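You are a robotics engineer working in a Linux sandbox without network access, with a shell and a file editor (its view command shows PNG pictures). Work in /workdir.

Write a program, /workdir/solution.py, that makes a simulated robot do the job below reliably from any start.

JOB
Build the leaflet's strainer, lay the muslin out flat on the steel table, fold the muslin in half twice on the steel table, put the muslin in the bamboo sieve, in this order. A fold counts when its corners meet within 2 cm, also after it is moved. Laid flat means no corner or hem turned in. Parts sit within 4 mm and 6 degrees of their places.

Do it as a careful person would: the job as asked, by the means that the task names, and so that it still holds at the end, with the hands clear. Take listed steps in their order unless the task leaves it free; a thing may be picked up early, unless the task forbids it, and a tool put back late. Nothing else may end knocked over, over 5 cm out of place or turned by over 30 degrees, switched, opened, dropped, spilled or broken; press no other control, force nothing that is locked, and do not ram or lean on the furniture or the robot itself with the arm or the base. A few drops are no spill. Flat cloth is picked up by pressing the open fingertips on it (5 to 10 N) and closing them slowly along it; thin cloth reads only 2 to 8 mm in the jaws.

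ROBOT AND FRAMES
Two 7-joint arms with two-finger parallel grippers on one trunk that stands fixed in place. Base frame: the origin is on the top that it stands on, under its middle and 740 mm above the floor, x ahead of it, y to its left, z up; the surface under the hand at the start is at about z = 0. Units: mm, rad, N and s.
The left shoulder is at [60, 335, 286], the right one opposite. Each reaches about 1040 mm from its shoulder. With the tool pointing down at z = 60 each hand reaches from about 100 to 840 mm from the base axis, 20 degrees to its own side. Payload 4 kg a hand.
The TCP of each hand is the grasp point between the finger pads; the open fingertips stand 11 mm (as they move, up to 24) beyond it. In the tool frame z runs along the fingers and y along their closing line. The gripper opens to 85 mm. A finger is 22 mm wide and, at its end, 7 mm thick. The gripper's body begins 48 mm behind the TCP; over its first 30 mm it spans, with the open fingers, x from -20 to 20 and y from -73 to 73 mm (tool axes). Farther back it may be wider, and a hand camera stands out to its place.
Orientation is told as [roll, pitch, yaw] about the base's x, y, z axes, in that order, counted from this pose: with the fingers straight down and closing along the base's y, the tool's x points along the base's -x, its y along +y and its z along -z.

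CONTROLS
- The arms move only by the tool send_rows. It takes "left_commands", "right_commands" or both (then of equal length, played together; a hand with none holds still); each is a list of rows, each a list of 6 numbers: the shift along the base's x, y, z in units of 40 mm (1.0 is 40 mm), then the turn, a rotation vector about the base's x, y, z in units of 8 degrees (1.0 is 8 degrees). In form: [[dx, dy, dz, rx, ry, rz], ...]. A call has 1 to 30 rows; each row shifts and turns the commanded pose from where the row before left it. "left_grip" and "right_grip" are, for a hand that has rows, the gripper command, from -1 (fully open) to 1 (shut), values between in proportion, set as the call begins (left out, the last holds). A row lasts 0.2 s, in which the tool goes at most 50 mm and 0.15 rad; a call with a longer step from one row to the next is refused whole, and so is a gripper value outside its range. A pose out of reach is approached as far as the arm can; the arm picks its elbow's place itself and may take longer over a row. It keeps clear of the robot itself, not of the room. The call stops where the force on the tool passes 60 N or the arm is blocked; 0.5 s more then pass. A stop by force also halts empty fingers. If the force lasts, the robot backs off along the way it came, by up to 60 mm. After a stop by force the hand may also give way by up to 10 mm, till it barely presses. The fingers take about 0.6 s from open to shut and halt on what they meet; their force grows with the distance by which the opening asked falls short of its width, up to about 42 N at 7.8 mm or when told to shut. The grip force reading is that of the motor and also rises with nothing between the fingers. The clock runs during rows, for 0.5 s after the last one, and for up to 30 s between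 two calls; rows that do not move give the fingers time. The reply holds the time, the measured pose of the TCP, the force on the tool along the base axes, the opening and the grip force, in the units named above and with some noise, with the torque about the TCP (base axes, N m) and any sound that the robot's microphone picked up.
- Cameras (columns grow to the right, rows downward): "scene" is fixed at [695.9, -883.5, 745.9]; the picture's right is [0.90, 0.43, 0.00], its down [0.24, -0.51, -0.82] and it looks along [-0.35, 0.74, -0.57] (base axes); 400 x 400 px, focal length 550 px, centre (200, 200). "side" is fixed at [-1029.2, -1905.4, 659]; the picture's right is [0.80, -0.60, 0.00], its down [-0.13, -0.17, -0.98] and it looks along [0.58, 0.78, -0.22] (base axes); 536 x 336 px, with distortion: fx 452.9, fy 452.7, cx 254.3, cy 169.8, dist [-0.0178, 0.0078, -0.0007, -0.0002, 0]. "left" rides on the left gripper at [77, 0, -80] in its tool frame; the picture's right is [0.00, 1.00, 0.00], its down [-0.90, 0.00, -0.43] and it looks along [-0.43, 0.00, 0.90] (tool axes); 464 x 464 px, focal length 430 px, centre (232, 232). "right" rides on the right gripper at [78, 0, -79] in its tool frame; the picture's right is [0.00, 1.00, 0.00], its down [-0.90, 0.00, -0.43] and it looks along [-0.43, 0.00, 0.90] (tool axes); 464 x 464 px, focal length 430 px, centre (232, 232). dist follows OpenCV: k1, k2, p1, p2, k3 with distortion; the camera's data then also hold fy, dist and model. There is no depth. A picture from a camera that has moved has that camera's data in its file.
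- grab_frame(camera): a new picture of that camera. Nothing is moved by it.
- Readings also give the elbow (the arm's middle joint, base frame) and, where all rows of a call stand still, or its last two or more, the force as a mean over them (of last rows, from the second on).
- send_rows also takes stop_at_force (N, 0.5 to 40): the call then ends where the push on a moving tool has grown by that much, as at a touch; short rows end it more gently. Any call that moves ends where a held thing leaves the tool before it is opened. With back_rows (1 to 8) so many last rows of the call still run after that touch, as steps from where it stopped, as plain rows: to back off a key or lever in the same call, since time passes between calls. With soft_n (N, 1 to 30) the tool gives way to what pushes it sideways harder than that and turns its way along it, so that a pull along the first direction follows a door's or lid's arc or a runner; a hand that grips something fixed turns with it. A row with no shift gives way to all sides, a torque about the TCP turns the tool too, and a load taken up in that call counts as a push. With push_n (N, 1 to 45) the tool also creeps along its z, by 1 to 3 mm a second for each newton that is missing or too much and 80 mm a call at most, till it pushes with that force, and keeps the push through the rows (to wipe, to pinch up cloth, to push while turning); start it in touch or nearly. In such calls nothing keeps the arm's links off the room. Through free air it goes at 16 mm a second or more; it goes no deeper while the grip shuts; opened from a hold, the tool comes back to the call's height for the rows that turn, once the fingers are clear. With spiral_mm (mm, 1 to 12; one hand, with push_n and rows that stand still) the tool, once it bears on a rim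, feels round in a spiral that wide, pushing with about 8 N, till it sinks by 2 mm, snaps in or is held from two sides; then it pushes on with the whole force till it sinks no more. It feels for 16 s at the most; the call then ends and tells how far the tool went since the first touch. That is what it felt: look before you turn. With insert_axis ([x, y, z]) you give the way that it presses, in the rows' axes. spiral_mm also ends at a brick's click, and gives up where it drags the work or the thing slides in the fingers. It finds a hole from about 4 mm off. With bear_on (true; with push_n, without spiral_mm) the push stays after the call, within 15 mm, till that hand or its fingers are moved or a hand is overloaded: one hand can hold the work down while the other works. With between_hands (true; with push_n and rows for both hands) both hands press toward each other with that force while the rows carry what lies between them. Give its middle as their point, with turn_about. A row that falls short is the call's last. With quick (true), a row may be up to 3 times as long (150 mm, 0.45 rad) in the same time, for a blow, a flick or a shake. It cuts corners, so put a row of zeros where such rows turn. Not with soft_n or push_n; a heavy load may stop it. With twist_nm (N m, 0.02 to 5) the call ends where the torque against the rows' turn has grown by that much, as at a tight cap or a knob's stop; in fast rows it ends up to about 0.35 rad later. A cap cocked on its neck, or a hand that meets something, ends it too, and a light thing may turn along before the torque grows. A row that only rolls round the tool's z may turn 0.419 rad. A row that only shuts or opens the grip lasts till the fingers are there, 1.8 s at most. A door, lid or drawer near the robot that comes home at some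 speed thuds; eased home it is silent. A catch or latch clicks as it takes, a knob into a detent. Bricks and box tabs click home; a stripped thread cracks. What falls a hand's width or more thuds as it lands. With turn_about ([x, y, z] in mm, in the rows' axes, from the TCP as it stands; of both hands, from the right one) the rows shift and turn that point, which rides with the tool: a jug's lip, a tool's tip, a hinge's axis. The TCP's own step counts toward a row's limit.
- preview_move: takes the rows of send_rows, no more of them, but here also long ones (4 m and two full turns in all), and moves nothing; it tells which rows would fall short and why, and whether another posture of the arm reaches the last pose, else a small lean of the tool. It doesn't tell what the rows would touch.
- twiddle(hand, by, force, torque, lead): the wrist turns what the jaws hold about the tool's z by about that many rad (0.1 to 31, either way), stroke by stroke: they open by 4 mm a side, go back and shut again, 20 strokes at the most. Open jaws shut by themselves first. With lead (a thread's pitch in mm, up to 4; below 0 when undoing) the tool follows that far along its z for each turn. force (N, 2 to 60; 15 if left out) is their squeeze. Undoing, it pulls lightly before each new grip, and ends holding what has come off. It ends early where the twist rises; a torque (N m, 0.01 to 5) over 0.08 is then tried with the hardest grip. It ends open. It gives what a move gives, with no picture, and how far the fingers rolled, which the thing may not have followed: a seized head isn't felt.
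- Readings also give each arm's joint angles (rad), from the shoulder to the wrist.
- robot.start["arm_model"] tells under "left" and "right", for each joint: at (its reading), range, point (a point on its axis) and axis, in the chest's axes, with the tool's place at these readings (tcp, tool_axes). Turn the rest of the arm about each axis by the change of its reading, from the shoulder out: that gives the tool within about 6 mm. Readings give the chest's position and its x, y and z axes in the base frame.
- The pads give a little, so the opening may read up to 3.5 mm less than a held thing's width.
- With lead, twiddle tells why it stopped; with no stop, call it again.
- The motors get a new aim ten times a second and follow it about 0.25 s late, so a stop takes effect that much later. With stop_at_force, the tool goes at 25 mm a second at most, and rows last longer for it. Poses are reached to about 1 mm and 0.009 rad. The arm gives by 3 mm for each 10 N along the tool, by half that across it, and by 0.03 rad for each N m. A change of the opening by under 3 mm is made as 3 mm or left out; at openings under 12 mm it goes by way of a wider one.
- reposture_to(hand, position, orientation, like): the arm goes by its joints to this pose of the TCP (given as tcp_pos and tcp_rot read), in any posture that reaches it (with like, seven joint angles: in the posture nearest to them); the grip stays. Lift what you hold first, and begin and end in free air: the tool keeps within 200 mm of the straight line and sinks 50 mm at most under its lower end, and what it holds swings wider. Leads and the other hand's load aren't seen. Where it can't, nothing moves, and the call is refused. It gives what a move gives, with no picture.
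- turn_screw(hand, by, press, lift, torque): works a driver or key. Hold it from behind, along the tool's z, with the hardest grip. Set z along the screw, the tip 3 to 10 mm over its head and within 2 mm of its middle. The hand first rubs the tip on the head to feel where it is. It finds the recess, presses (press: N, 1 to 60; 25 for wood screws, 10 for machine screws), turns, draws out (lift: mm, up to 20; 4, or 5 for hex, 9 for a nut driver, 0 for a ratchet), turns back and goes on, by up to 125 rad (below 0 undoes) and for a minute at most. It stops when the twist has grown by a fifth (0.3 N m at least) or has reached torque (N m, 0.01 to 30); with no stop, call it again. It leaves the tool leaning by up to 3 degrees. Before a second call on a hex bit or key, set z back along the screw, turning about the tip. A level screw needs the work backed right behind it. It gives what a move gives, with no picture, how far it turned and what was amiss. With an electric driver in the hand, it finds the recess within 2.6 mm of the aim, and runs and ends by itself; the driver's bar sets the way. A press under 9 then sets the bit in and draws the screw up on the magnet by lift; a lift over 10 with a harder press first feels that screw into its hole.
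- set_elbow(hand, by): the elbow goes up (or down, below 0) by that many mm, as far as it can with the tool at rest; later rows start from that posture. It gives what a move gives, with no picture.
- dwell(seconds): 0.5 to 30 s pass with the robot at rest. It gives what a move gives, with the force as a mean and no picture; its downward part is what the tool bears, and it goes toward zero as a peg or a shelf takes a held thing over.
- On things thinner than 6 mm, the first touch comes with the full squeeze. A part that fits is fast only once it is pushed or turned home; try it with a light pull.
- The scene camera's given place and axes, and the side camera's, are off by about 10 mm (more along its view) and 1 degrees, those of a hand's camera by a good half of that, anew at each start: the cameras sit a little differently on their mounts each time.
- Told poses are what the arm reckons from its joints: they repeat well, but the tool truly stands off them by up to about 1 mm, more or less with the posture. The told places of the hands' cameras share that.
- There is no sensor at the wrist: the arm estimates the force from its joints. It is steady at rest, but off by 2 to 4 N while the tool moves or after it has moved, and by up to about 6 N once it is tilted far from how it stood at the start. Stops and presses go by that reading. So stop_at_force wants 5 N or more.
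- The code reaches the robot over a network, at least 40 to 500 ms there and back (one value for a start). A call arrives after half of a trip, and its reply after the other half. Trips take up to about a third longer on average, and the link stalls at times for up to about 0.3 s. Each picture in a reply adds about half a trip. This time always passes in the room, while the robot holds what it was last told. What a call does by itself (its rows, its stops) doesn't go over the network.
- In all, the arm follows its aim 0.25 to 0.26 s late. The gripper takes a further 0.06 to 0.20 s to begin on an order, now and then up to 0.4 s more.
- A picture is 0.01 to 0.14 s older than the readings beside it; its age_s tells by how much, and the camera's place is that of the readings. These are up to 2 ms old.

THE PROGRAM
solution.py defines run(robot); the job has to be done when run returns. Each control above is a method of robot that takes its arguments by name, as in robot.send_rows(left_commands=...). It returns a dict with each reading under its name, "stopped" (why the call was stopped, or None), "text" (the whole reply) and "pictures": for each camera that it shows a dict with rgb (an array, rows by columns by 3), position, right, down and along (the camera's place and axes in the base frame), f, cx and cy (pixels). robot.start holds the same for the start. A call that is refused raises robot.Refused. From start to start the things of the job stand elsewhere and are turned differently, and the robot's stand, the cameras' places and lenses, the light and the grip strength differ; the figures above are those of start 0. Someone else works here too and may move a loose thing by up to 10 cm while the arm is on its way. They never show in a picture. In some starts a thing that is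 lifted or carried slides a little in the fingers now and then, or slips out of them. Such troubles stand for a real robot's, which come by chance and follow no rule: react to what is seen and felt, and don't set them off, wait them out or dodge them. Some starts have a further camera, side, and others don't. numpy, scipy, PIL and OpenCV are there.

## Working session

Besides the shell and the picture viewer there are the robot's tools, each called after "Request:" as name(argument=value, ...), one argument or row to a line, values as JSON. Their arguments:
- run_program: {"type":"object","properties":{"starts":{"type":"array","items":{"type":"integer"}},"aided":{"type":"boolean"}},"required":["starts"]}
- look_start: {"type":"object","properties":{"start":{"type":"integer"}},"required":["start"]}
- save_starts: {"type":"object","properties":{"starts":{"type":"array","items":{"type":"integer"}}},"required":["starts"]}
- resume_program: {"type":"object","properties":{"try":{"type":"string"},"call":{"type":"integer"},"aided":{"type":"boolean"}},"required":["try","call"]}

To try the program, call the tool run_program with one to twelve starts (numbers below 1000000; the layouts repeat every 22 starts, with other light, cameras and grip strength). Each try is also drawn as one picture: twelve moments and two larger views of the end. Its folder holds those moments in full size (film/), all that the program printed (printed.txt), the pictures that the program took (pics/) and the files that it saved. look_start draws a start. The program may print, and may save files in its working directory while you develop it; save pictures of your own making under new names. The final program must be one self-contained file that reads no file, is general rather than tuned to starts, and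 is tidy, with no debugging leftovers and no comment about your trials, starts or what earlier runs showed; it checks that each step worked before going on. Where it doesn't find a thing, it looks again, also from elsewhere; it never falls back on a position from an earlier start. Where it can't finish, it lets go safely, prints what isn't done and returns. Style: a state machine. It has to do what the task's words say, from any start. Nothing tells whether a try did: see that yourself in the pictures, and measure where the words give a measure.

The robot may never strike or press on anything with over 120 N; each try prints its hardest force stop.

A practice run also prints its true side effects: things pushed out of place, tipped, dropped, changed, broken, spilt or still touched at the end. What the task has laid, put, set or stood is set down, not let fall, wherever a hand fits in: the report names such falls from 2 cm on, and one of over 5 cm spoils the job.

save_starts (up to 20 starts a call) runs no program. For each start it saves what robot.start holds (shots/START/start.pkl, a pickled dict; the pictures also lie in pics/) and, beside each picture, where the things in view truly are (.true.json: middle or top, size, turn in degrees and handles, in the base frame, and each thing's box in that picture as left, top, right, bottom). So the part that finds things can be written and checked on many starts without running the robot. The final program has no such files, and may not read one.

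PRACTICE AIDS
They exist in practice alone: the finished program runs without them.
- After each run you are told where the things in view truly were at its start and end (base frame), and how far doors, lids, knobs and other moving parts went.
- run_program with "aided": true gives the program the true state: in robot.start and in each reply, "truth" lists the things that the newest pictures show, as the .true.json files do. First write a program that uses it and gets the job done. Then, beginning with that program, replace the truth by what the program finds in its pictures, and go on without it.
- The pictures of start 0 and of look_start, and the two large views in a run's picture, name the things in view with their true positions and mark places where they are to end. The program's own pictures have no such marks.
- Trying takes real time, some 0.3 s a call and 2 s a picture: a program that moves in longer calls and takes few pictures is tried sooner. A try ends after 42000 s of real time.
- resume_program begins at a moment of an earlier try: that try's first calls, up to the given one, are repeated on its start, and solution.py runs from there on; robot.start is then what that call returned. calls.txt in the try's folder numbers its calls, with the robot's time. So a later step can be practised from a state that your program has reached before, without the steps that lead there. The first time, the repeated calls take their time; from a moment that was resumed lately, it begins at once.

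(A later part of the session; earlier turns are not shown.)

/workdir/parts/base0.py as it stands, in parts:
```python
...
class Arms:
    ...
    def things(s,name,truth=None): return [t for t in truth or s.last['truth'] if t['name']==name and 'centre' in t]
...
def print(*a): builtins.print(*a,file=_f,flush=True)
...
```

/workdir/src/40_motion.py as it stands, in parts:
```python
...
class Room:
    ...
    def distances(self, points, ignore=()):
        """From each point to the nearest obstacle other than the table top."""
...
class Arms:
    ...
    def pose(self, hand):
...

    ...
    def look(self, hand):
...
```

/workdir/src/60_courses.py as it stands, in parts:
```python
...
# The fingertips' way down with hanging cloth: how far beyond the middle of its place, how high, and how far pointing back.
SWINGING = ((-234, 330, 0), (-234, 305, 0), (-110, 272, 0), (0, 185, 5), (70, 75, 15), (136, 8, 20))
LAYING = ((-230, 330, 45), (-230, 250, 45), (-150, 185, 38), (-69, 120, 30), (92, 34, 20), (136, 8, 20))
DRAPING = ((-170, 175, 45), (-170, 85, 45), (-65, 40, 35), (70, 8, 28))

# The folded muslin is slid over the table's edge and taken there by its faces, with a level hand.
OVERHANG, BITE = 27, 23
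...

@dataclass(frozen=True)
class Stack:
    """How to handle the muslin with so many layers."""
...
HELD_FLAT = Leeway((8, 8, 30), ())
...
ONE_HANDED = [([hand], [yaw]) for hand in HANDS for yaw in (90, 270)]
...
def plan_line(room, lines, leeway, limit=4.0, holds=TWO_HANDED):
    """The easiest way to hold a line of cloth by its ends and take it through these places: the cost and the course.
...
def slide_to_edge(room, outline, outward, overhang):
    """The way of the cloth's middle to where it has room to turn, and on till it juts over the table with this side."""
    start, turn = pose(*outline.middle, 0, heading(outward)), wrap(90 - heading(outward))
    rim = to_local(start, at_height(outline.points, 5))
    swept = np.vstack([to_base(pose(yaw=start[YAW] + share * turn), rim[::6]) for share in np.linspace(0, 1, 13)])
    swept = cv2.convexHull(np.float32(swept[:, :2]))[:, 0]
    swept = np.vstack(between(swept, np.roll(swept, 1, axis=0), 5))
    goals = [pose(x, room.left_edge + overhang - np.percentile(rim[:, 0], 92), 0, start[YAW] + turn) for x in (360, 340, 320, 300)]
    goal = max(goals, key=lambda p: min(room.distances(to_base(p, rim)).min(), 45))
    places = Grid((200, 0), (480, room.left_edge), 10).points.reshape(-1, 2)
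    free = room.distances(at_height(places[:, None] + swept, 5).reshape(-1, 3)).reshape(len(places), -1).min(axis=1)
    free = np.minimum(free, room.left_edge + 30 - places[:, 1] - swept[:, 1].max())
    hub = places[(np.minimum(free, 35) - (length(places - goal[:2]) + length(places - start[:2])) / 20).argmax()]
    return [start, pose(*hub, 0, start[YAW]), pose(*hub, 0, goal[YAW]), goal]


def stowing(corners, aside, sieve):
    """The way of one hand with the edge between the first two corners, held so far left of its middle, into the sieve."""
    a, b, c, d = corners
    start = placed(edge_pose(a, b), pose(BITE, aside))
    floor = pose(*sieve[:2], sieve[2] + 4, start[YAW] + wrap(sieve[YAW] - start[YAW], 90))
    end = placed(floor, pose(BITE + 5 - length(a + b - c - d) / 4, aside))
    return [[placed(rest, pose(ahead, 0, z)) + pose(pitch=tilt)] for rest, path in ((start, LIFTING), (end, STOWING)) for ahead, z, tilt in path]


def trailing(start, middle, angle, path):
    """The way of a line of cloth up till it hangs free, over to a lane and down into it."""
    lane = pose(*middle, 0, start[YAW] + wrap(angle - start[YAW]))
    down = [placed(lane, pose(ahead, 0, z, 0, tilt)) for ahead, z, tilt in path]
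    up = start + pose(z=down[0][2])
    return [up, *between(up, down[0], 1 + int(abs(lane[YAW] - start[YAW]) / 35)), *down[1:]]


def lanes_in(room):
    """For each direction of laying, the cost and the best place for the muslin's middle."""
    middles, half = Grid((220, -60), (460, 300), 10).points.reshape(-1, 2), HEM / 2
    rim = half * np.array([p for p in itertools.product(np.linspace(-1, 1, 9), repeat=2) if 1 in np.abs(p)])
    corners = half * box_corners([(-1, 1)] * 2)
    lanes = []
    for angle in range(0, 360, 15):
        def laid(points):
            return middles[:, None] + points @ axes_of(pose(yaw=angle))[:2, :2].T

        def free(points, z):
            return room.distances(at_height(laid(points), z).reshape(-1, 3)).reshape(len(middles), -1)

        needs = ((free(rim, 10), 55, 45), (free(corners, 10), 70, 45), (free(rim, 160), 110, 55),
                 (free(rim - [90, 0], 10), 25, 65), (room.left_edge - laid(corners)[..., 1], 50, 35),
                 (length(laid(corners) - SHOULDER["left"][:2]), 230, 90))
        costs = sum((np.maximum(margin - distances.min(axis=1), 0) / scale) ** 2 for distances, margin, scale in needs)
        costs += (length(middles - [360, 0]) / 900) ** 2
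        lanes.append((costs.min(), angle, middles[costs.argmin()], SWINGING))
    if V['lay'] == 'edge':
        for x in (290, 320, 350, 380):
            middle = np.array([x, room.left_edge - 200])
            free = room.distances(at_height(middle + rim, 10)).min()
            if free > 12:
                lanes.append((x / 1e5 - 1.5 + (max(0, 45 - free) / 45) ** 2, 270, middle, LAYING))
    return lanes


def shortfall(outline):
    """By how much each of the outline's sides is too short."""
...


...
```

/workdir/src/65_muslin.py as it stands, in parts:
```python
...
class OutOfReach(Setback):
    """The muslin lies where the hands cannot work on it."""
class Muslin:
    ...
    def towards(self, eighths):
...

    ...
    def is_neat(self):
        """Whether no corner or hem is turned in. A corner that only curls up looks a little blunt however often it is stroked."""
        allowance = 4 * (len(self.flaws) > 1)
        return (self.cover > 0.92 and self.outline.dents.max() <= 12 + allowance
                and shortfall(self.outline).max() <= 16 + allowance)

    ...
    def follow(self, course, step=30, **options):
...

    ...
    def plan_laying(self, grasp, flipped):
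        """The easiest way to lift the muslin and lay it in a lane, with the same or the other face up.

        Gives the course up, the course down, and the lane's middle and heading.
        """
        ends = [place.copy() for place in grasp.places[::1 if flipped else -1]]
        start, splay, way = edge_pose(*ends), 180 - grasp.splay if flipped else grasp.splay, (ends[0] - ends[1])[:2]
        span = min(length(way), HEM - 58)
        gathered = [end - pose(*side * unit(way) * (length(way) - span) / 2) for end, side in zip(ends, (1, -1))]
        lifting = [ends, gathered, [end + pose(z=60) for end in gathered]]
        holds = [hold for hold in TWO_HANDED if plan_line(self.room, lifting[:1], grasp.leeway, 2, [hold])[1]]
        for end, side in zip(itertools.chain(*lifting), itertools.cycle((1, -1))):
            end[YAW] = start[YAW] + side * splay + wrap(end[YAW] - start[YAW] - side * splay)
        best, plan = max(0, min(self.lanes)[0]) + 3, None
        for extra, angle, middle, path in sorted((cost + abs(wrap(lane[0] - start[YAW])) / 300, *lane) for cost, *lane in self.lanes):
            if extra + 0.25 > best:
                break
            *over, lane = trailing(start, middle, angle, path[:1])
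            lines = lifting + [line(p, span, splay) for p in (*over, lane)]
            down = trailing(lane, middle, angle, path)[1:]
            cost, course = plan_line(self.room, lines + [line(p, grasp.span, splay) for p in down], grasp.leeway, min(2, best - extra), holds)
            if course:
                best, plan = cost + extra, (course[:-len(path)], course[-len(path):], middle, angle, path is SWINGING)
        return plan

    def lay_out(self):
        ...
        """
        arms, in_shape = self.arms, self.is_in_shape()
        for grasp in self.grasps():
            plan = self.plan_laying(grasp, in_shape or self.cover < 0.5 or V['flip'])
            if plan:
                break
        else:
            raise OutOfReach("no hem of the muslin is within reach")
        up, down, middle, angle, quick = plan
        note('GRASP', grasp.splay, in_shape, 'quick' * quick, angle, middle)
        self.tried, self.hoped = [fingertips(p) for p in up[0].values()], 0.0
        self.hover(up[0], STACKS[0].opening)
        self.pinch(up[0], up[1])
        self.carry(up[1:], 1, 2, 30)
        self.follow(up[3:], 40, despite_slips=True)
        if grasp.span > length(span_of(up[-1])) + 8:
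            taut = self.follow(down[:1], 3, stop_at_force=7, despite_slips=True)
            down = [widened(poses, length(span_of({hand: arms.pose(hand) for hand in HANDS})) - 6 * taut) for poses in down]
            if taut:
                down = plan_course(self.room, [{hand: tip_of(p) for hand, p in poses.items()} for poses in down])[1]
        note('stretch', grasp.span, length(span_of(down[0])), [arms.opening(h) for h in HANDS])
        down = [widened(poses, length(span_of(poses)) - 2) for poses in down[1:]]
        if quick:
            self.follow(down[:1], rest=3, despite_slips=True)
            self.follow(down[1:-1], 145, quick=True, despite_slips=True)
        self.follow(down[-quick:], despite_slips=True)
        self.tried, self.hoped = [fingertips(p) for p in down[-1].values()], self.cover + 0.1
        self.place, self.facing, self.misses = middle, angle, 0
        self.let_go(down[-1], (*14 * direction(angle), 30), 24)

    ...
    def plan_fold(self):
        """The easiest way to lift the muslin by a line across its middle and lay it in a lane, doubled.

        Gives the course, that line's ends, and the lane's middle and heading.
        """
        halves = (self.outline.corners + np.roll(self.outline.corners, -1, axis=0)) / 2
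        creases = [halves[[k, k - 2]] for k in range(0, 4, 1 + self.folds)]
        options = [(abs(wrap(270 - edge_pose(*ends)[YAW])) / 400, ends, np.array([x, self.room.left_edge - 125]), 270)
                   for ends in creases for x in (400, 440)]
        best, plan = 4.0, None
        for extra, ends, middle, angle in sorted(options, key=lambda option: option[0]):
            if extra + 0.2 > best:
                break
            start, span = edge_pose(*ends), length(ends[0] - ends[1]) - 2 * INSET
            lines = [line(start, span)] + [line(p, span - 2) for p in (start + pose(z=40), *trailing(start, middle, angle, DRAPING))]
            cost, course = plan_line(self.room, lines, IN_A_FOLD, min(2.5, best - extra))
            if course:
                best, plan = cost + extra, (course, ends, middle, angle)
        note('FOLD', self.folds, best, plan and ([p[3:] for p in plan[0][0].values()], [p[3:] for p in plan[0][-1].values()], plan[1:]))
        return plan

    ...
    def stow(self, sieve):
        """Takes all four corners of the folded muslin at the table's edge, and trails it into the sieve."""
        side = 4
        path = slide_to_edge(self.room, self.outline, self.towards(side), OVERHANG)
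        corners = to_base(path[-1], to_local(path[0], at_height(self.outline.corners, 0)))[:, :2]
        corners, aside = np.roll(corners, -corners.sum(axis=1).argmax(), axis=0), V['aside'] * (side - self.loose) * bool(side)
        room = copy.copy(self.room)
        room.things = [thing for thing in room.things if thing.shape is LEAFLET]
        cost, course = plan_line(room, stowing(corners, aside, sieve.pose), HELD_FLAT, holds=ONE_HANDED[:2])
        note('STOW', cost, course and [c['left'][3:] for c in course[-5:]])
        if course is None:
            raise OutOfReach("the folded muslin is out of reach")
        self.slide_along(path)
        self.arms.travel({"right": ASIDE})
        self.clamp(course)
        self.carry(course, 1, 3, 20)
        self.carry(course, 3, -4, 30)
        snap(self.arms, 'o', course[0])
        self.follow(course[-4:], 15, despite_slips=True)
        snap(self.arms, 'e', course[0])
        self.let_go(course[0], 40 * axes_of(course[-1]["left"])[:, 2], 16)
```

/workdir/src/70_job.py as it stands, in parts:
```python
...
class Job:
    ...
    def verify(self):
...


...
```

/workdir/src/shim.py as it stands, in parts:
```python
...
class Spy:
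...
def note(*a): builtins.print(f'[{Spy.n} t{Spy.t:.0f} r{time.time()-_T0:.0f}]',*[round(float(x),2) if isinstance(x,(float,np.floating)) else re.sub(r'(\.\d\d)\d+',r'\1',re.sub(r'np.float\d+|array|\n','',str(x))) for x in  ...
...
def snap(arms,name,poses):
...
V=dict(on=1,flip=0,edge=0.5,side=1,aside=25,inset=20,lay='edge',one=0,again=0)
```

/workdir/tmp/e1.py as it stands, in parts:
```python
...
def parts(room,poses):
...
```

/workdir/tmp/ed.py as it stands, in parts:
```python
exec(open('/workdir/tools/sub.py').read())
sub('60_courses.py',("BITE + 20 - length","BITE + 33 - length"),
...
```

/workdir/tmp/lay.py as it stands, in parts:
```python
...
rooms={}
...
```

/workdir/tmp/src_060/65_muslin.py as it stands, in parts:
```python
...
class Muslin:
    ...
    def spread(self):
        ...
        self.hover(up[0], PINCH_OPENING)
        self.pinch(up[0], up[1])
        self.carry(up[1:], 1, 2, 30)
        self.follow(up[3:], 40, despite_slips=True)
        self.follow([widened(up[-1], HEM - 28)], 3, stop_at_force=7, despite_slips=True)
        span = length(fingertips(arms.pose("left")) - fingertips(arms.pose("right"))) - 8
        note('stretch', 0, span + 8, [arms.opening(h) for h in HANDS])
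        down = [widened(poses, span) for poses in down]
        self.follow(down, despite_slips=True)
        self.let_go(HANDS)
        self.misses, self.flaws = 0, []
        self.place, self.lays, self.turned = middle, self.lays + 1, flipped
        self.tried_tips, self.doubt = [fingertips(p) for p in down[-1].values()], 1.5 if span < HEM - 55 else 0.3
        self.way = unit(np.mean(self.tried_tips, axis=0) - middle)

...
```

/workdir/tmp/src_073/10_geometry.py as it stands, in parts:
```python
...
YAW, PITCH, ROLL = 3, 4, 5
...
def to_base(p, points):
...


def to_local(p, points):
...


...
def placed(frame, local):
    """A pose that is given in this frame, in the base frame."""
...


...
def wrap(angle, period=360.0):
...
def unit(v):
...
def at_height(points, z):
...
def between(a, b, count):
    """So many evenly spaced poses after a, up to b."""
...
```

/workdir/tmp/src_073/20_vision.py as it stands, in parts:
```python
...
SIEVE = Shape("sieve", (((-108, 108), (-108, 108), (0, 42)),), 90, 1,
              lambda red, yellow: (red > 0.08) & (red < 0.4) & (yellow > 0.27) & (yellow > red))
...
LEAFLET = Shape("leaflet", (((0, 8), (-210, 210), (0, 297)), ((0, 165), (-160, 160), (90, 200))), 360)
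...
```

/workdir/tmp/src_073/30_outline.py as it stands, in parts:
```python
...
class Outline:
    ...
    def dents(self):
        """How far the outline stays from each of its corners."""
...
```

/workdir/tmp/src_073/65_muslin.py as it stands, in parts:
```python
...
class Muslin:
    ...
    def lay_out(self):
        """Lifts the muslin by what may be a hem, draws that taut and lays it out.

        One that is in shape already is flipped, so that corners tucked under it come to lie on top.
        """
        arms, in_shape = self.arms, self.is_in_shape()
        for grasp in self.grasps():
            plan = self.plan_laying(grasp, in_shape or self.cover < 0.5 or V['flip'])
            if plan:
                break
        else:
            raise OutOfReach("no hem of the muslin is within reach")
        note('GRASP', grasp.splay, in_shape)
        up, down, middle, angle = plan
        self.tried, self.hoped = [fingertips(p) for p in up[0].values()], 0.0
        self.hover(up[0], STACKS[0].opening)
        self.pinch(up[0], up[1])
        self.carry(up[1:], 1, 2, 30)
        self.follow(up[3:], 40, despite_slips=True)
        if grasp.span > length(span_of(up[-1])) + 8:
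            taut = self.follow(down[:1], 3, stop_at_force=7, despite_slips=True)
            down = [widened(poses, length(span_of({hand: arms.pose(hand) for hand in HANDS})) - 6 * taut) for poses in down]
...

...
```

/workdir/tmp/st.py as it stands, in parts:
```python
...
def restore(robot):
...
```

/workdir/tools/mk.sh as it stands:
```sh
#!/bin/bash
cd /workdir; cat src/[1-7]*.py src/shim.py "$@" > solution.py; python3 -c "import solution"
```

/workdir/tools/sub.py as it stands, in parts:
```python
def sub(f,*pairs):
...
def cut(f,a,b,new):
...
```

```bash
cd /workdir; cp -r src tmp/src_080; cat tools/sub.py; python3 - <<'E'
exec(open('/workdir/tools/sub.py').read())
sub('src/60_courses.py',
("SWINGING = ((-234, 330, 0), (-234, 305, 0), (-110, 272, 0), (0, 185, 5), (70, 75, 15), (136, 8, 20))","TRAILING = ((-234, 330, 0), (-69, 150, 0), (92, 34, 20), (136, 8, 20))"),
("middles[costs.argmin()], SWINGING))\n    if V['lay'] == 'edge':\n        for x in (290, 320, 350, 380):\n            middle = np.array([x, room.left_edge - 200])\n            free = room.distances(at_height(middle + rim, 10)).min()\n            if free > 12:\n                lanes.append((x / 1e5 - 1.5 + (max(0, 45 - free) / 45) ** 2, 270, middle, LAYING))",
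 "middles[costs.argmin()], TRAILING))\n    for x in range(270, 381, 20):\n        middle = np.array([x, room.left_edge - 200])\n        free = room.distances(at_height(middle + rim, 10)).min()\n        if free > 12:\n            lanes.append((abs(x - 300) / 1e5 - 1.5 + (max(0, 55 - free) / 45) ** 2, 270, middle, LAYING))"))
sub('src/65_muslin.py',
("middle, angle, path is SWINGING)","middle, angle)"),
("up, down, middle, angle, quick = plan","up, down, middle, angle = plan"),
("in_shape, 'quick' * quick, angle","in_shape, 'quick' * (len(down) < 5), angle"),
("""        if quick:
            self.follow(down[:1], rest=3, despite_slips=True)
            self.follow(down[1:-1], 145, quick=True, despite_slips=True)
        self.follow(down[-quick:], despite_slips=True)
""","""        self.follow(down, despite_slips=True)
"""),
("""        allowance = 4 * (len(self.flaws) > 1)
        return (self.cover > 0.92 and self.outline.dents.max() <= 12 + allowance
                and shortfall(self.outline).max() <= 16 + allowance)""",
"""        passes = min(len(self.flaws), 2)
        return (self.cover > 0.915 and self.outline.dents.max() <= 12 + 2 * passes
                and shortfall(self.outline).max() <= 16 + 5 * passes)"""))
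E
ls runs | tail -20; grep -n "" runs/078_start137/calls.txt | sed -n '255,290p' | cut -c1-150; cat tools/sn.sh tools/lg.sh
```

```text
def sub(f,*pairs):
    f='/workdir/src/'+f; s=open(f).read()
    for a,b in pairs:
        assert s.count(a)==1,(f,s.count(a),a)
        s=s.replace(a,b)
    open(f,'w').write(s)
def cut(f,a,b,new):
    f='/workdir/src/'+f; s=open(f).read(); i=s.index(a); j=s.index(b,i) if b else len(s); open(f,'w').write(s[:i]+new+s[j:])
073_start140
073_start141
074_start137
075_start137
076_start137
077_start137
078_start137
079_start142
079_start143
079_start144
079_start145
079_start146
079_start147
079_start148
079_start149
079_start150
079_start151
079_start152
079_start153
080_start148
255:255 523.0 s send_rows
256:256 528.2 s send_rows
257:257 529.4 s send_rows
258:258 530.7 s send_rows
259:259 531.9 s send_rows
260:260 538.5 s send_rows
261:261 540.9 s send_rows
262:262 541.0 s grab_frame
263:263 541.1 s grab_frame
264:264 544.9 s send_rows
265:265 547.5 s send_rows
266:266 548.6 s send_rows
267:267 550.5 s send_rows
268:268 552.4 s send_rows
269:269 555.8 s send_rows
270:270 557.4 s send_rows
271:271 560.0 s send_rows
272:272 563.4 s send_rows
273:273 565.7 s send_rows
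274:274 565.7 s grab_frame
275:275 568.4 s send_rows
276:276 569.2 s send_rows
277:277 570.8 s send_rows
278:278 570.8 s grab_frame
279:279 573.5 s send_rows
280:280 581.0 s send_rows
281:281 582.5 s send_rows
282:282 582.6 s grab_frame
283:283 588.2 s send_rows
284:284 588.3 s grab_frame
285:285 589.4 s send_rows
286:286 591.0 s send_rows
287:287 592.2 s send_rows
288:288 596.2 s send_rows
289:289 600.6 s send_rows
290:290 600.6 s grab_frame
#!/bin/bash
# sn.sh COLS SCALE RUN [pattern]: the snaps of a run
cd /workdir; python3 tools/pk.py $1 $2 $(for d in runs/$3*; do grep "${4:-snap}" $d/log.txt | sed -E 's/^\[([0-9]+).*/\1/' | xargs -r printf "$d/p%03d.pkl "; done)
#!/bin/bash
for d in /workdir/runs/$1*; do echo "== ${d##*/}"; grep -h "${2:-.}" $d/log.txt | sed -E 's/ +/ /g; s/, /,/g' | cut -c1-${3:-200}; doneTraceback (most recent call last):
  File "<stdin>", line 2, in <module>
  File "<string>", line 2, in sub
FileNotFoundError: [Errno 2] No such file or directory: '/workdir/src/src/60_courses.py'
```

```bash
cd /workdir; python3 - <<'E'
exec(open('/workdir/tools/sub.py').read())
sub('60_courses.py',
("SWINGING = ((-234, 330, 0), (-234, 305, 0), (-110, 272, 0), (0, 185, 5), (70, 75, 15), (136, 8, 20))","TRAILING = ((-234, 330, 0), (-69, 150, 0), (92, 34, 20), (136, 8, 20))"),
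("middles[costs.argmin()], SWINGING))\n    if V['lay'] == 'edge':\n        for x in (290, 320, 350, 380):\n            middle = np.array([x, room.left_edge - 200])\n            free = room.distances(at_height(middle + rim, 10)).min()\n            if free > 12:\n                lanes.append((x / 1e5 - 1.5 + (max(0, 45 - free) / 45) ** 2, 270, middle, LAYING))",
 "middles[costs.argmin()], TRAILING))\n    for x in range(270, 381, 20):\n        middle = np.array([x, room.left_edge - 200])\n        free = room.distances(at_height(middle + rim, 10)).min()\n        if free > 12:\n            lanes.append((abs(x - 301) / 1e5 - 1.5 + (max(0, 55 - free) / 45) ** 2, 270, middle, LAYING))"))
sub('65_muslin.py',
("middle, angle, path is SWINGING)","middle, angle)"),
("up, down, middle, angle, quick = plan","up, down, middle, angle = plan"),
("in_shape, 'quick' * quick, angle","in_shape, 'quick' * (len(down) < 5), angle"),
("""        if quick:
            self.follow(down[:1], rest=3, despite_slips=True)
            self.follow(down[1:-1], 145, quick=True, despite_slips=True)
        self.follow(down[-quick:], despite_slips=True)
""","""        self.follow(down, despite_slips=True)
"""),
("""        allowance = 4 * (len(self.flaws) > 1)
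        return (self.cover > 0.92 and self.outline.dents.max() <= 12 + allowance
                and shortfall(self.outline).max() <= 16 + allowance)""",
"""        passes = min(len(self.flaws), 2)
        return (self.cover > 0.915 and self.outline.dents.max() <= 12 + 2 * passes
                and shortfall(self.outline).max() <= 16 + 5 * passes)"""))
E
python3 tools/st.py 078_start137:263
cat > tmp/r.py <<'E'
LIFTING=((0,-11,-90),(4,25,-60),(10,70,-25),(30,280,0))
STOWING=((170,193,0),(170,125,-10),(90,80,-25),(25,44,-38),(0,22,-40))
def run(robot):
  try:
    job=restore(Spy(robot)); M=job.muslin; M.folds=2; M.facing=270; M.loose=5; V['aside']=15; M.place=np.array([400,300.])
    job.run()
  except Exception as e: note(traceback.format_exc()); print('EXC',e)
E
tools/mk.sh tmp/st.py tmp/r.py; tools/lg.sh 078 'LOOK\|STOW\|END\|snap' 250
```

```text
== 078_start137
[3 t468 r3] LOOK 2 0.5 [312.9 155.7 319.2 156.4] [2.5 2.1 9. 2.5] [396.3 322.7] [([[557,392,1],[243,398,5],[239,398,6],[547,389,2]],13.0,0.5,[4,10,304,308,314,318])]
[13 t490 r52] LOOK 2 0.5 [314.1 156. 315.7 157.3] [6.7 3.2 2.1 2. ] [361.2 244.1] [([[436,87,1],[439,398,5],[438,402,6],[432,96,2]],13.0,0.5,[4,10,302,306,311,315])]
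[21 t509 r127] snap p [[439,110,1],[446,373,5],[446,377,6],[435,118,2]] [4,9,255,259,263,267]
[24 t515 r185] snap h [[512,493,46],[511,494,47],[512,493,53],[504,489,55]] [2,6,7,9,12,13]
[26 t520 r246] snap d [[511,382,4],[514,385,8],[515,384,9],[513,377,3]] [2,5,6,7,9,9]
[35 t541 r341] LOOK 2 0.23 [156. 151.1 158.4 144.8] [6.7 3. 3.1 1.8] [432.5 313.4] [([[508,382,4],[510,385,8],[510,384,9],[510,377,3]],24.0,0.25,[1,5,5,6,9,9])]
[35 t541 r342] STOW 0.27 [([180.5,0. ,50. ]),([180.5,0. ,50. ]),([180.5,0. ,48. ]),([180.5,0. ,44. ]),([180.5,0. ,40. ])]
[46 t566 r397] snap b [[434,470,-7],[436,475,-2],[437,473,-1],[436,465,-5]] [2,6,7,7,9,10]
[50 t571 r411] snap c [[434,473,0],[435,477,3],[436,477,7],[436,468,-1]] [4,5,5,8,10,12]
[54 t582 r512] snap o [[414,-435,290],[416,-434,293],[418,-438,299],[411,-437,287]] [4,5,7,8,10,14]
[56 t588 r567] snap e [[411,-267,120],[413,-266,123],[414,-268,126],[411,-269,114]] [4,4,6,7,10,12]
[62 t601 r603] END 0.98 0.0 [([[410,-257,92],[412,-255,94],[412,-256,95],[411,-261,90]],113.0,0.25,[1,3,4,5,7,7])]
```

Request:
resume_program(
  try="078_start137",
  call=263,
  aided=true,
)

```text
start 137: the program ran to its end; ended at 643 s after 42 calls; force stops 0; side effects: none; picture: runs/081_start137/film.png
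truly, at the start (base frame, mm): sieve batten middle [433.0, 271.0, 13.0], turned -93.0 degrees; sieve batten middle [573.0, 263.0, 13.0], turned -107.0 degrees; bamboo sieve middle [277.0, 225.0, 21.0], turned 8.0 degrees; muslin middle [345.0, -60.0, 15.0], its own corners [[461.0, -95.0, 3.0], [402.0, -29.0, 1.0], [254.0, -65.0, 1.0], [276.0, -157.0, 1.0]], 25% lying open; steel table top [320.0, -4.0, 0.0], turned 90.0 degrees; bamboo sieve top [277.0, 225.0, 4.0], turned -172.0 degrees; strainer leaflet middle [576.0, -129.0, 133.0], turned -91.0 degrees; light switch rocker middle [735.0, 200.0, 453.0], turned to 7.0 degrees (shut -7.0, open 7.0); blue syrup pan middle [340.0, -320.0, 38.0], turned 0.0 degrees
truly, at the end (base frame, mm): sieve batten middle [340.0, -375.0, 79.0], turned 0.0 degrees; sieve batten middle [339.0, -266.0, 79.0], turned -180.0 degrees; bamboo sieve middle [340.0, -320.0, 104.0], turned 0.0 degrees; muslin middle [335.0, -324.0, 93.0], its own corners [[328.0, -279.0, 88.0], [353.0, -276.0, 88.0], [381.0, -257.0, 89.0], [319.0, -306.0, 88.0]], 23% lying open; steel table top [320.0, -4.0, 0.0], turned 90.0 degrees; bamboo sieve top [340.0, -320.0, 87.0], turned -180.0 degrees; blue syrup pan middle [340.0, -320.0, 38.0], turned 0.0 degrees; light switch rocker middle [735.0, 200.0, 453.0], turned to 7.0 degrees (shut -7.0, open 7.0); strainer leaflet middle [576.0, -129.0, 133.0], turned -91.0 degrees
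truly, parts that move: light switch rocker turns from -7 (shut) to 7 (open) degrees: 7 at the start, 7 to 7 on the way, 7 at the end
Done.
```

```bash
cd /workdir; tools/lg.sh 081 'STATE\|LOOK\|STOW\|END\|snap\|pinched\|!' 250; tools/sn.sh 3 1 081 'snap\|END'
```

```text
== 081_start137
[0 t0 r367] STATE SURVEY
[0 t0 r367] STATE ASSESS
[3 t543 r370] LOOK 2 0.23 [156.8 153. 158. 143.6] [4.7 1.4 2.7 1.8] [432.6 313.4] [([[508,382,4],[510,385,8],[510,384,9],[510,377,3]],24.0,0.25,[1,5,5,6,9,9])]
[3 t543 r370] STATE STOW
[6 t557 r382] ! reposture_to []
[9 t560 r387] STOW 0.97 [([180.4,0. ,36. ]),([180.4,0. ,34. ]),([180.4,0. ,37. ]),([180.4,0. ,44. ]),([180.4,0. ,46. ])]
[20 t584 r458] snap b [[433,471,-7],[435,475,-3],[436,473,-2],[435,466,-6]] (24.0,0.25,[2,5,6,6,8,9])
[23 t589 r466] pinched [2.9] [-2.1 -3.3 9.9]
[24 t589 r467] snap c [[432,473,-6],[434,476,-3],[434,475,-2],[434,467,-6]] (24.0,0.25,[1,5,5,6,9,9])
[28 t601 r561] snap o [[325,-394,251],[330,-394,249],[345,-387,252],[311,-399,234]] (305.0,0.09,[5,17,21,23,25,40])
[30 t606 r627] snap e [[328,-280,88],[353,-278,88],[372,-271,90],[320,-308,88]] (134.0,0.22,[20,25,29,45,45,64])
[33 t610 r653] STATE VERIFY
[35 t620 r661] ! reposture_to []
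[37 t624 r666] END 1.0 0.0 [([[328,-279,88],[353,-276,88],[381,-257,89],[319,-306,88]],118.0,0.23,[25,28,34,45,57,79])]
```

View /workdir/tmp/v.png

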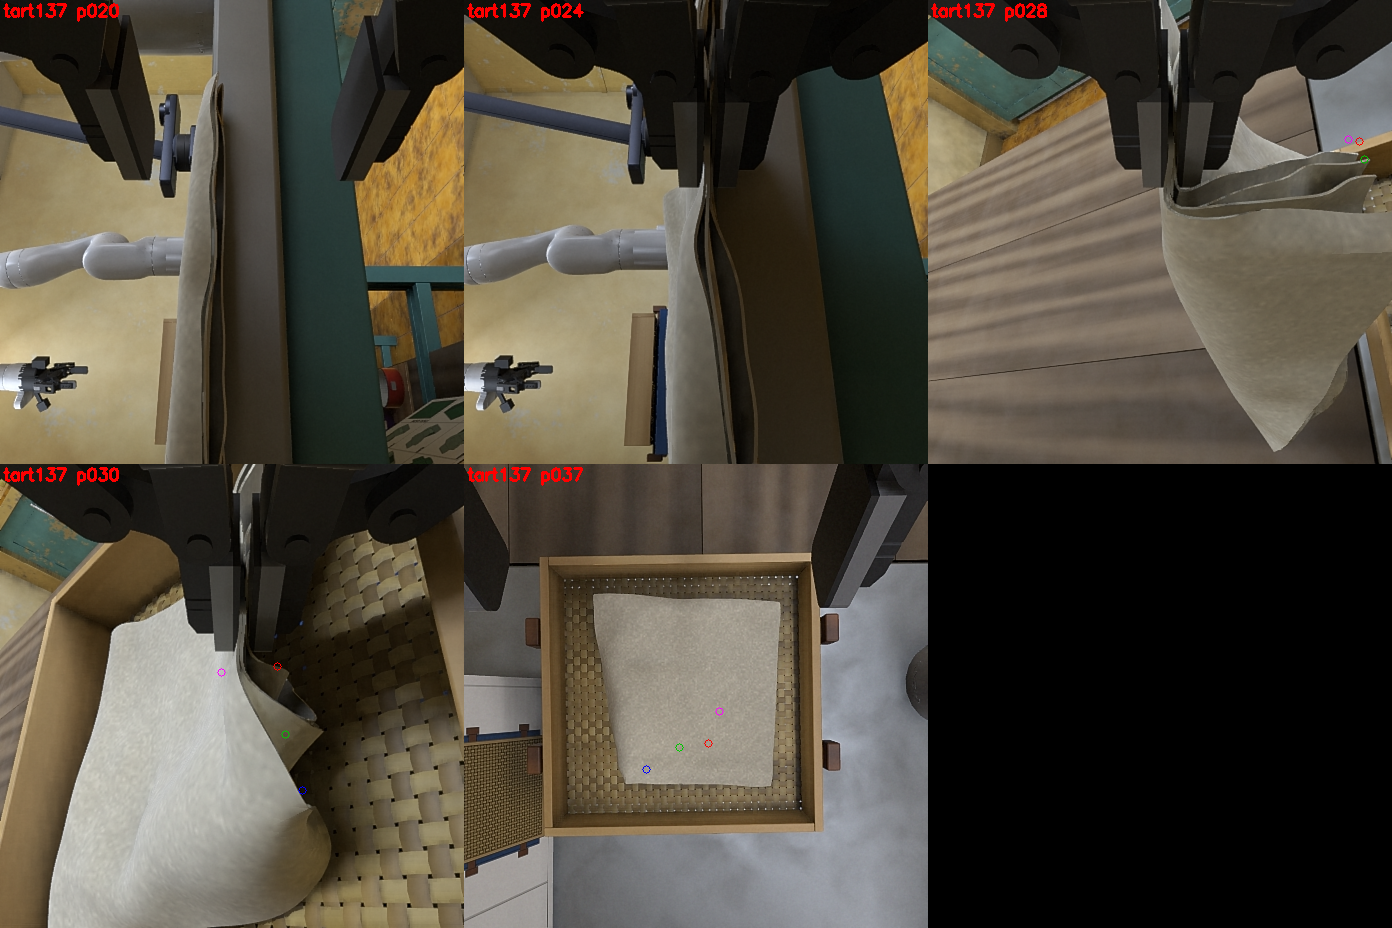

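```bash
cd /workdir; python3 - <<'E'
exec(open('/workdir/tools/sub.py').read())
cut('60_courses.py',"# The folded muslin is slid","@dataclass(frozen=True)\nclass Stack",'''STOWING = ((-118, 245, 0), (-110, 185, 5), (-35, 140, 18), (35, 75, 30), (72, 20, 38))

# The folded muslin's corners are slid over the table's edge and taken there by their faces, with a level hand.
OVERHANG, BITE = 42, 38
LIFTING = ((0, -11, -90), (4, 25, -65), (25, 90, -35), (70, 170, -15), (100, 250, 0))


''')
sub('60_courses.py',("(70, 8, 28))\n\nSTOWING","(70, 8, 28))\nSTOWING"),
("room.left_edge + overhang - np.percentile(rim[:, 0], 92), 0, start[YAW] + turn) for x in","room.left_edge + overhang - jut, 0, start[YAW] + turn) for x in"),
("    rim = to_local(start, at_height(outline.points, 5))\n","    rim, jut = to_local(start, at_height(outline.points, 5)), ((outline.corners - outline.middle) @ outward).max()\n"))
cut('60_courses.py',"def stowing(","def trailing(",'''def along(frame, path):
    """The poses of a path that is given by distance ahead, height and tilt."""
    return [placed(frame, pose(ahead, 0, z)) + pose(pitch=tilt) for ahead, z, tilt in path]


def plan_stowing(room, corner, sieve):
    """The easiest course for lifting the muslin by this corner and laying it along a diagonal of the sieve, other face up."""
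    up = along(pose(corner[0], corner[1] - BITE, 0, -90), LIFTING)
    best, plan = 4.0, None
    for angle in wrap(sieve[YAW], 90) + np.array([-315, -225, 45, 135]):
        down = along(pose(*sieve[:2], sieve[2] + 4, angle), STOWING)
        path = [*up, *between(up[-1] + pose(z=80), down[0], 5), *down[1:]]
        cost, course = plan_line(room, [[p] for p in path], HELD_FLAT, best, ONE_HANDED[:2])
        note('stowing', angle, cost)
        if course:
            best, plan = cost, course
    return plan


''')
sub('60_courses.py',("    down = [placed(lane, pose(ahead, 0, z, 0, tilt)) for ahead, z, tilt in path]\n","    down = along(lane, path)\n"))
cut('65_muslin.py',"        side = 4\n","        if course is None:\n            raise OutOfReach(\"the folded",'''        corner = max(self.outline.corners, key=lambda corner: corner @ self.towards(self.loose))
        path = slide_to_edge(self.room, self.outline, unit(corner - self.place), OVERHANG)
        room = copy.copy(self.room)
        room.things = [thing for thing in room.things if thing.shape is LEAFLET]
        course = plan_stowing(room, to_base(path[-1], to_local(path[0], at_height(corner, 0))), sieve.pose)
        note('STOW', course and [c['left'][3:] for c in course[:1] + course[-5:]])
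''')
sub('65_muslin.py',("        self.follow(course[-4:], 15, despite_slips=True)\n","        self.follow(course[-4:-2], 15, despite_slips=True)\n        snap(self.arms, 'm', course[0])\n        self.follow(course[-2:], 15, despite_slips=True)\n"))
E
cat tmp/lay.py; cat tools/lib.py | head -30
```

```text
exec(open('/workdir/tools/lib.py').read())
import os
rooms={}
for d in sorted(glob.glob('/workdir/runs/0[4-7]*')):
    if os.path.exists(d+'/state.pk'):
        try: rooms[int(d.split('start')[-1])%22]=room_of(d)
        except Exception as e: pass
if __name__=='__main__':
  print(LEAFLET.boxes)
  ims=[]
  for k in sorted(rooms):
    r=rooms[k]; print(k, round(r.wall),round(r.right_edge),round(r.left_edge), r.things[0].pose[[0,1,3]], r.things[2].pose[[0,1,3]])
    G=Grid((-50,-520),(760,560),4); D=r.distances(at_height(G.points,10).reshape(-1,3)).reshape(G.points.shape[:2])
    im=np.dstack([np.where(D<0,0,200)]*3).astype(np.uint8); im[G.points[...,1]>r.left_edge]=(90,90,200)
    x,y=G.points.transpose(2,0,1); im[(abs(x-310)<157)&(abs(y-r.left_edge+195)<157)]//=np.array([1,1,3],np.uint8)
    ims.append(im[::-1,::-1].copy())
  mont(ims,6,'/workdir/tmp/v.png',[str(k) for k in sorted(rooms)])
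import glob,pickle,sys,time
sys.path.insert(0,'/workdir/tools')
from mont import mont
for f in sorted(glob.glob('/workdir/src/[1-8]*.py')): exec(compile(open(f).read(),f,'exec'))
np.set_printoptions(precision=1,suppress=True,linewidth=200)
def load(f,mounts):
    r=pickle.load(open(f,'rb')); h,p=list(r['pictures'].items())[0]; a=r['arms']
    v=View(p,h,mounts[h],r.get('casts',{}).get(h)); rr=np.degrees(a[h+'_tcp_rot']); q=pose(*a[h+'_tcp_pos'],*rr[::-1])
    for b in finger_boxes(a[h+'_gripper_width']): v.hide(to_base(q,box_corners(b)))
    v.truth=r.get('truth'); v.arms=a
    return v
def draw(v,things,sc=1):
    im=cv2.resize(v.rgb.astype(np.uint8),None,fx=sc,fy=sc,interpolation=cv2.INTER_CUBIC)
    m=cv2.resize(v.clear,im.shape[1::-1])==0; im[m]=im[m]//2+np.array([0,60,0],np.uint8)
    for t in things:
        P,_=outline_points(t,v)
        for p in v.project(to_base(t.pose,P)): cv2.circle(im,tuple(int(x) for x in np.clip((p+.5)*sc,-1e4,1e4)),0 if sc<1.5 else 1,(0,255,0),-1)
    return im
def loadp(f):
    r=pickle.load(open(f,'rb')); return load(f,r['mounts'])
def tr(v,name): return [t for t in v.truth if name in t['name'] and 'centre' in t]
def room_of(d):
    st=pickle.load(open(d+'/state.pk','rb')); room=Room(); room.wall,room.right_edge,room.left_edge=st['table']
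    room.things=[Thing(s,np.array(st[s.name])) for s in (LEAFLET,PAN,SIEVE)]; return room
def loadc(f,room):
    v=loadp(f); a=v.arms; o=OTHER[v.hand]; q=pose(*a[o+'_tcp_pos'],*np.degrees(a[o+'_tcp_rot'])[::-1])
    for *c,r in hand_balls(q,a[o+'_gripper_width']): v.hide(c+box_corners([(-r,r)]*3)@v.told_axes.T)
    return v
def ortho(views,o,c=None,half=260,cell=1.6):
    c=np.round(o.middle if c is None else c); G=Grid(tuple(c-half),tuple(c+half),cell)
```

```bash
cd /workdir; cat > tmp/q.py <<'E'
__name__='x'
exec(open('/workdir/tmp/lay.py').read())
for k in sorted(rooms):
    r=copy.copy(rooms[k]); S=r.things[2].pose; r.things=r.things[:1]; out=[]
    note=lambda *a: out.append(round(float(a[2]),2))
    c=plan_stowing(r,np.array([340,r.left_edge+42]),S); print(k,S[:2].round(),out,c and (c[0]['left'][3:],c[-1]['left'][3:]))
E
python3 tmp/q.py
```

```text
0 [ 340. -369.] [3.18, 1.8, inf, inf] (array([180.,   0.,  90.]), array([ 44.5,   6. , -38. ]))
1 [ 291. -269.] [1.08, inf, inf, inf] (array([180.,   0.,  90.]), array([-45.1,  -6. ,  -2. ]))
2 [ 341. -368.] [inf, 1.8, inf, inf] (array([180.,   0.,  90.]), array([ 44.5,   6. , -44. ]))
3 [ 339. -367.] [inf, 1.72, inf, inf] (array([360.,   0., -90.]), array([219.9,  -6. ,  44. ]))
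4 [ 340. -319.] [2.56, 1.05, inf, inf] (array([180.,   0.,  90.]), array([ 45.1,   6. , -44. ]))
5 [ 339. -320.] [2.55, 1.05, inf, inf] (array([180.,   0.,  90.]), array([ 45.5,   6. , -44. ]))
6 [ 340. -320.] [2.57, 1.06, inf, inf] (array([180.,   0.,  90.]), array([ 45.3,   6. , -44. ]))
7 [ 339. -320.] [2.55, 1.05, inf, inf] (array([180.,   0.,  90.]), array([ 45.7,   6. , -44. ]))
8 [ 342. -319.] [2.68, 1.06, inf, inf] (array([180.,   0.,  90.]), array([ 44.2,   6. , -44. ]))
9 [ 339. -369.] [inf, 1.79, inf, inf] (array([180.,   0.,  90.]), array([ 45.,   6., -38.]))
10 [ 340. -320.] [2.57, 1.06, inf, inf] (array([180.,   0.,  90.]), array([ 45.3,   6. , -44. ]))
11 [ 342. -319.] [2.56, 1.06, inf, inf] (array([180.,   0.,  90.]), array([ 45.3,   6. , -44. ]))
12 [ 340. -319.] [2.64, 1.04, inf, inf] (array([180.,   0.,  90.]), array([ 45.,   6., -44.]))
13 [ 342. -320.] [2.59, 1.07, inf, inf] (array([180.,   0.,  90.]), array([ 44.9,   6. , -44. ]))
14 [ 342. -317.] [2.62, 0.77, inf, inf] (array([180.,   0.,  90.]), array([ 39.,  -0., -44.]))
15 [ 339. -369.] [inf, 1.79, inf, inf] (array([180.,   0.,  90.]), array([ 45.6,   6. , -38. ]))
16 [ 341. -318.] [2.54, 1.04, inf, inf] (array([180.,   0.,  90.]), array([ 45.5,   6. , -44. ]))
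17 [ 339. -319.] [2.54, 1.04, inf, inf] (array([180.,   0.,  90.]), array([ 45.2,   6. , -44. ]))
18 [ 340. -371.] [3.19, 1.81, inf, inf] (array([180.,   0.,  90.]), array([ 44.8,   6. , -38. ]))
19 [ 341. -320.] [2.58, 1.06, inf, inf] (array([180.,   0.,  90.]), array([ 45.,   6., -44.]))
20 [ 291. -369.] [inf, 1.31, inf, inf] (array([180.,   0.,  90.]), array([ 38.9,  12. , -38. ]))
21 [ 341. -321.] [2.59, 1.08, inf, inf] (array([180.,   0.,  90.]), array([ 45.1,   6. , -44. ]))
```

```bash
cd /workdir; cat > tmp/r.py <<'E'
def run(robot):
  try:
    job=restore(Spy(robot)); M=job.muslin; M.folds=2; M.facing=270; M.loose=5; M.place=np.array([400,300.])
    M.look(); M.stow(job.strainer.parts[SIEVE][0]); job.verify()
  except Exception as e: note(traceback.format_exc()); print('EXC',e)
E
tools/mk.sh tmp/st.py tmp/r.py
```

```text
(no output)
```

Request:
resume_program(
  try="078_start137",
  call=263,
  aided=true,
)

```text
start 137: the program ran to its end; ended at 605 s after 32 calls; force stops 0; side effects: none; picture: runs/082_start137/film.png
truly, at the start (base frame, mm): sieve batten middle [433.0, 271.0, 13.0], turned -93.0 degrees; sieve batten middle [573.0, 263.0, 13.0], turned -107.0 degrees; bamboo sieve middle [277.0, 225.0, 21.0], turned 8.0 degrees; muslin middle [345.0, -60.0, 15.0], its own corners [[461.0, -95.0, 3.0], [402.0, -29.0, 1.0], [254.0, -65.0, 1.0], [276.0, -157.0, 1.0]], 25% lying open; steel table top [320.0, -4.0, 0.0], turned 90.0 degrees; bamboo sieve top [277.0, 225.0, 4.0], turned -172.0 degrees; strainer leaflet middle [576.0, -129.0, 133.0], turned -91.0 degrees; light switch rocker middle [735.0, 200.0, 453.0], turned to 7.0 degrees (shut -7.0, open 7.0); blue syrup pan middle [340.0, -320.0, 38.0], turned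 0.0 degrees
truly, at the end (base frame, mm): sieve batten middle [340.0, -375.0, 79.0], turned 0.0 degrees; sieve batten middle [338.0, -265.0, 79.0], turned -180.0 degrees; bamboo sieve middle [334.0, -312.0, 104.0], turned 0.0 degrees; muslin middle [319.0, -311.0, 93.0], its own corners [[242.0, -377.0, 93.0], [237.0, -377.0, 91.0], [234.0, -375.0, 93.0], [253.0, -383.0, 92.0]], 24% lying open; steel table top [320.0, -4.0, 0.0], turned 90.0 degrees; bamboo sieve top [334.0, -312.0, 87.0], turned -180.0 degrees; blue syrup pan middle [340.0, -320.0, 38.0], turned 0.0 degrees; strainer leaflet middle [576.0, -129.0, 133.0], turned -91.0 degrees; light switch rocker middle [735.0, 200.0, 453.0], turned to 7.0 degrees (shut -7.0, open 7.0)
truly, parts that move: light switch rocker turns from -7 (shut) to 7 (open) degrees: 7 at the start, 7 to 7 on the way, 7 at the end
```

```bash
cd /workdir; tools/lg.sh 082 'STATE\|LOOK\|STOW\|END\|snap\|pinched\|!' 250; tools/sn.sh 3 0.8 082 'snap\|END'
```

```text
== 082_start137
[3 t543 r4] LOOK 2 0.23 [156.8 151.8 158. 144.7] [6.6 2.8 2.7 1.6] [432.6 313.3] [([[508,382,4],[510,385,8],[510,384,9],[510,377,3]],24.0,0.25,[1,5,5,6,9,9])]
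[3 t543 r5] STOW [([180.,0.,90.]),([ 45.5,6. ,-36. ]),([ 45.5,6. ,-35. ]),([ 45.5,6. ,-36. ]),([ 45.5,6. ,-42. ]),([ 45.5,6. ,-44. ])]
[14 t569 r74] snap b [[463,374,4],[466,375,8],[466,374,9],[461,369,3]] (24.0,0.25,[1,5,5,6,9,9])
[17 t574 r84] pinched [2.9] [-3.5 -1.6 9.5]
[18 t574 r85] snap c [[463,376,4],[466,377,8],[466,376,9],[461,371,3]] (24.0,0.25,[1,5,5,6,9,9])
[22 t585 r178] snap o [[343,-410,263],[336,-401,257],[341,-388,251],[345,-456,260]] (367.0,0.08,[13,15,25,46,56,69])
[24 t588 r205] snap m [[303,-390,146],[299,-388,140],[296,-386,135],[314,-400,140]] (263.0,0.14,[6,7,14,16,19,23])
[26 t592 r242] snap e [[249,-387,92],[244,-387,90],[240,-384,92],[261,-393,91]] (141.0,0.23,[5,5,9,13,18,23])
[32 t605 r282] END 0.93 0.07 [([[242,-377,93],[237,-377,91],[234,-375,93],[253,-383,92]],111.0,0.24,[4,5,8,13,17,21])]
```

View /workdir/tmp/v.png

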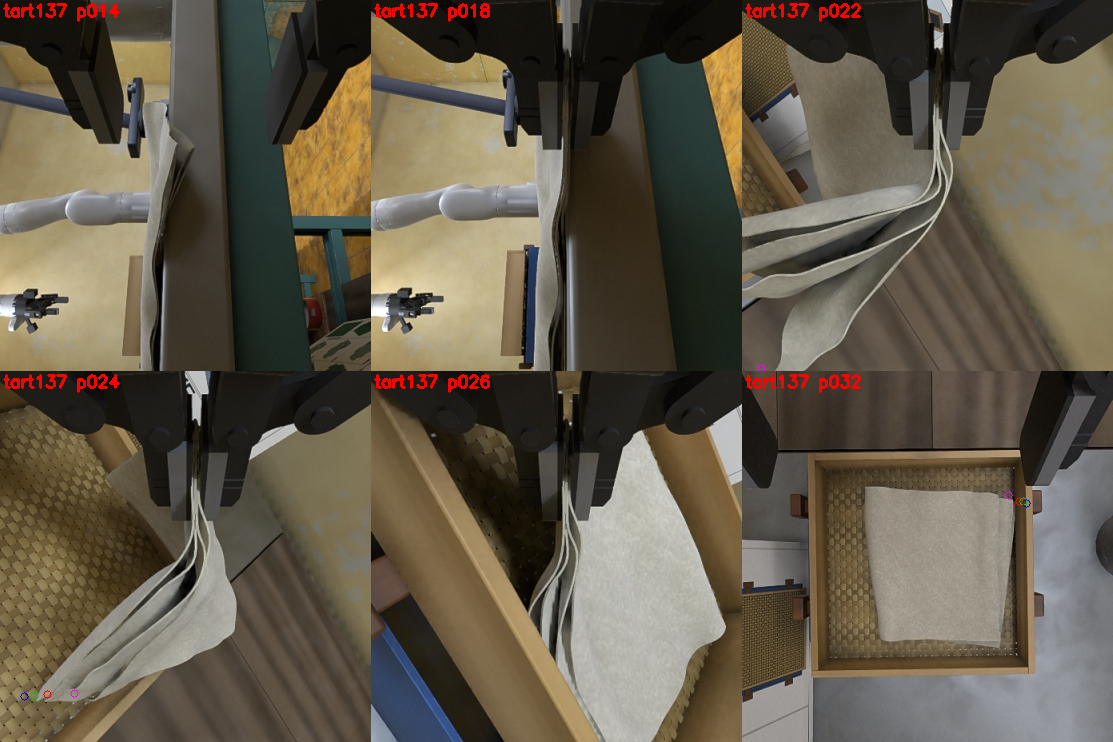

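```bash
cd /workdir; python3 - <<'E'
exec(open('/workdir/tools/sub.py').read())
sub('60_courses.py',("((-118, 245, 0), (-110, 185, 5), (-35, 140, 18), (35, 75, 30), (72, 20, 38))","((-100, 245, 20), (-95, 185, 20), (-30, 140, 25), (35, 75, 30), (62, 34, 33))"),
("""    for angle in wrap(sieve[YAW], 90) + np.array([-315, -225, 45, 135]):
        down = along(pose(*sieve[:2], sieve[2] + 4, angle), STOWING)
""","""    for angle in wrap(sieve[YAW], 90) + np.array([-315, -225] if V['over'] else [-135, -45]):
        down = along(pose(*sieve[:2], sieve[2] + 4, angle), STOWING if V['over'] else np.array(STOWING) * [-1, 1, -1])
"""))
sub('shim.py',("V=dict(","V=dict(over=0,"))
E
sed -i 's/M.loose=5/M.loose=3/' tmp/r.py; tools/mk.sh tmp/st.py tmp/r.py
```

```text
(no output)
```

Request:
resume_program(
  try="078_start137",
  call=263,
  aided=true,
)

```text
start 137: the program ran to its end; ended at 605 s after 32 calls; force stops 0; side effects: none; picture: runs/083_start137/film.png
truly, at the start (base frame, mm): sieve batten middle [433.0, 271.0, 13.0], turned -93.0 degrees; sieve batten middle [573.0, 263.0, 13.0], turned -107.0 degrees; bamboo sieve middle [277.0, 225.0, 21.0], turned 8.0 degrees; muslin middle [345.0, -60.0, 15.0], its own corners [[461.0, -95.0, 3.0], [402.0, -29.0, 1.0], [254.0, -65.0, 1.0], [276.0, -157.0, 1.0]], 25% lying open; steel table top [320.0, -4.0, 0.0], turned 90.0 degrees; bamboo sieve top [277.0, 225.0, 4.0], turned -172.0 degrees; strainer leaflet middle [576.0, -129.0, 133.0], turned -91.0 degrees; light switch rocker middle [735.0, 200.0, 453.0], turned to 7.0 degrees (shut -7.0, open 7.0); blue syrup pan middle [340.0, -320.0, 38.0], turned 0.0 degrees
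truly, at the end (base frame, mm): sieve batten middle [340.0, -375.0, 79.0], turned 0.0 degrees; sieve batten middle [339.0, -266.0, 79.0], turned -180.0 degrees; bamboo sieve middle [340.0, -320.0, 104.0], turned 0.0 degrees; muslin middle [331.0, -318.0, 92.0], its own corners [[263.0, -246.0, 91.0], [260.0, -246.0, 94.0], [259.0, -248.0, 96.0], [267.0, -242.0, 91.0]], 24% lying open; steel table top [320.0, -4.0, 0.0], turned 90.0 degrees; bamboo sieve top [340.0, -320.0, 87.0], turned -180.0 degrees; blue syrup pan middle [340.0, -320.0, 38.0], turned 0.0 degrees; strainer leaflet middle [576.0, -129.0, 133.0], turned -91.0 degrees; light switch rocker middle [735.0, 200.0, 453.0], turned to 7.0 degrees (shut -7.0, open 7.0)
truly, parts that move: light switch rocker turns from -7 (shut) to 7 (open) degrees: 7 at the start, 7 to 7 on the way, 7 at the end
```

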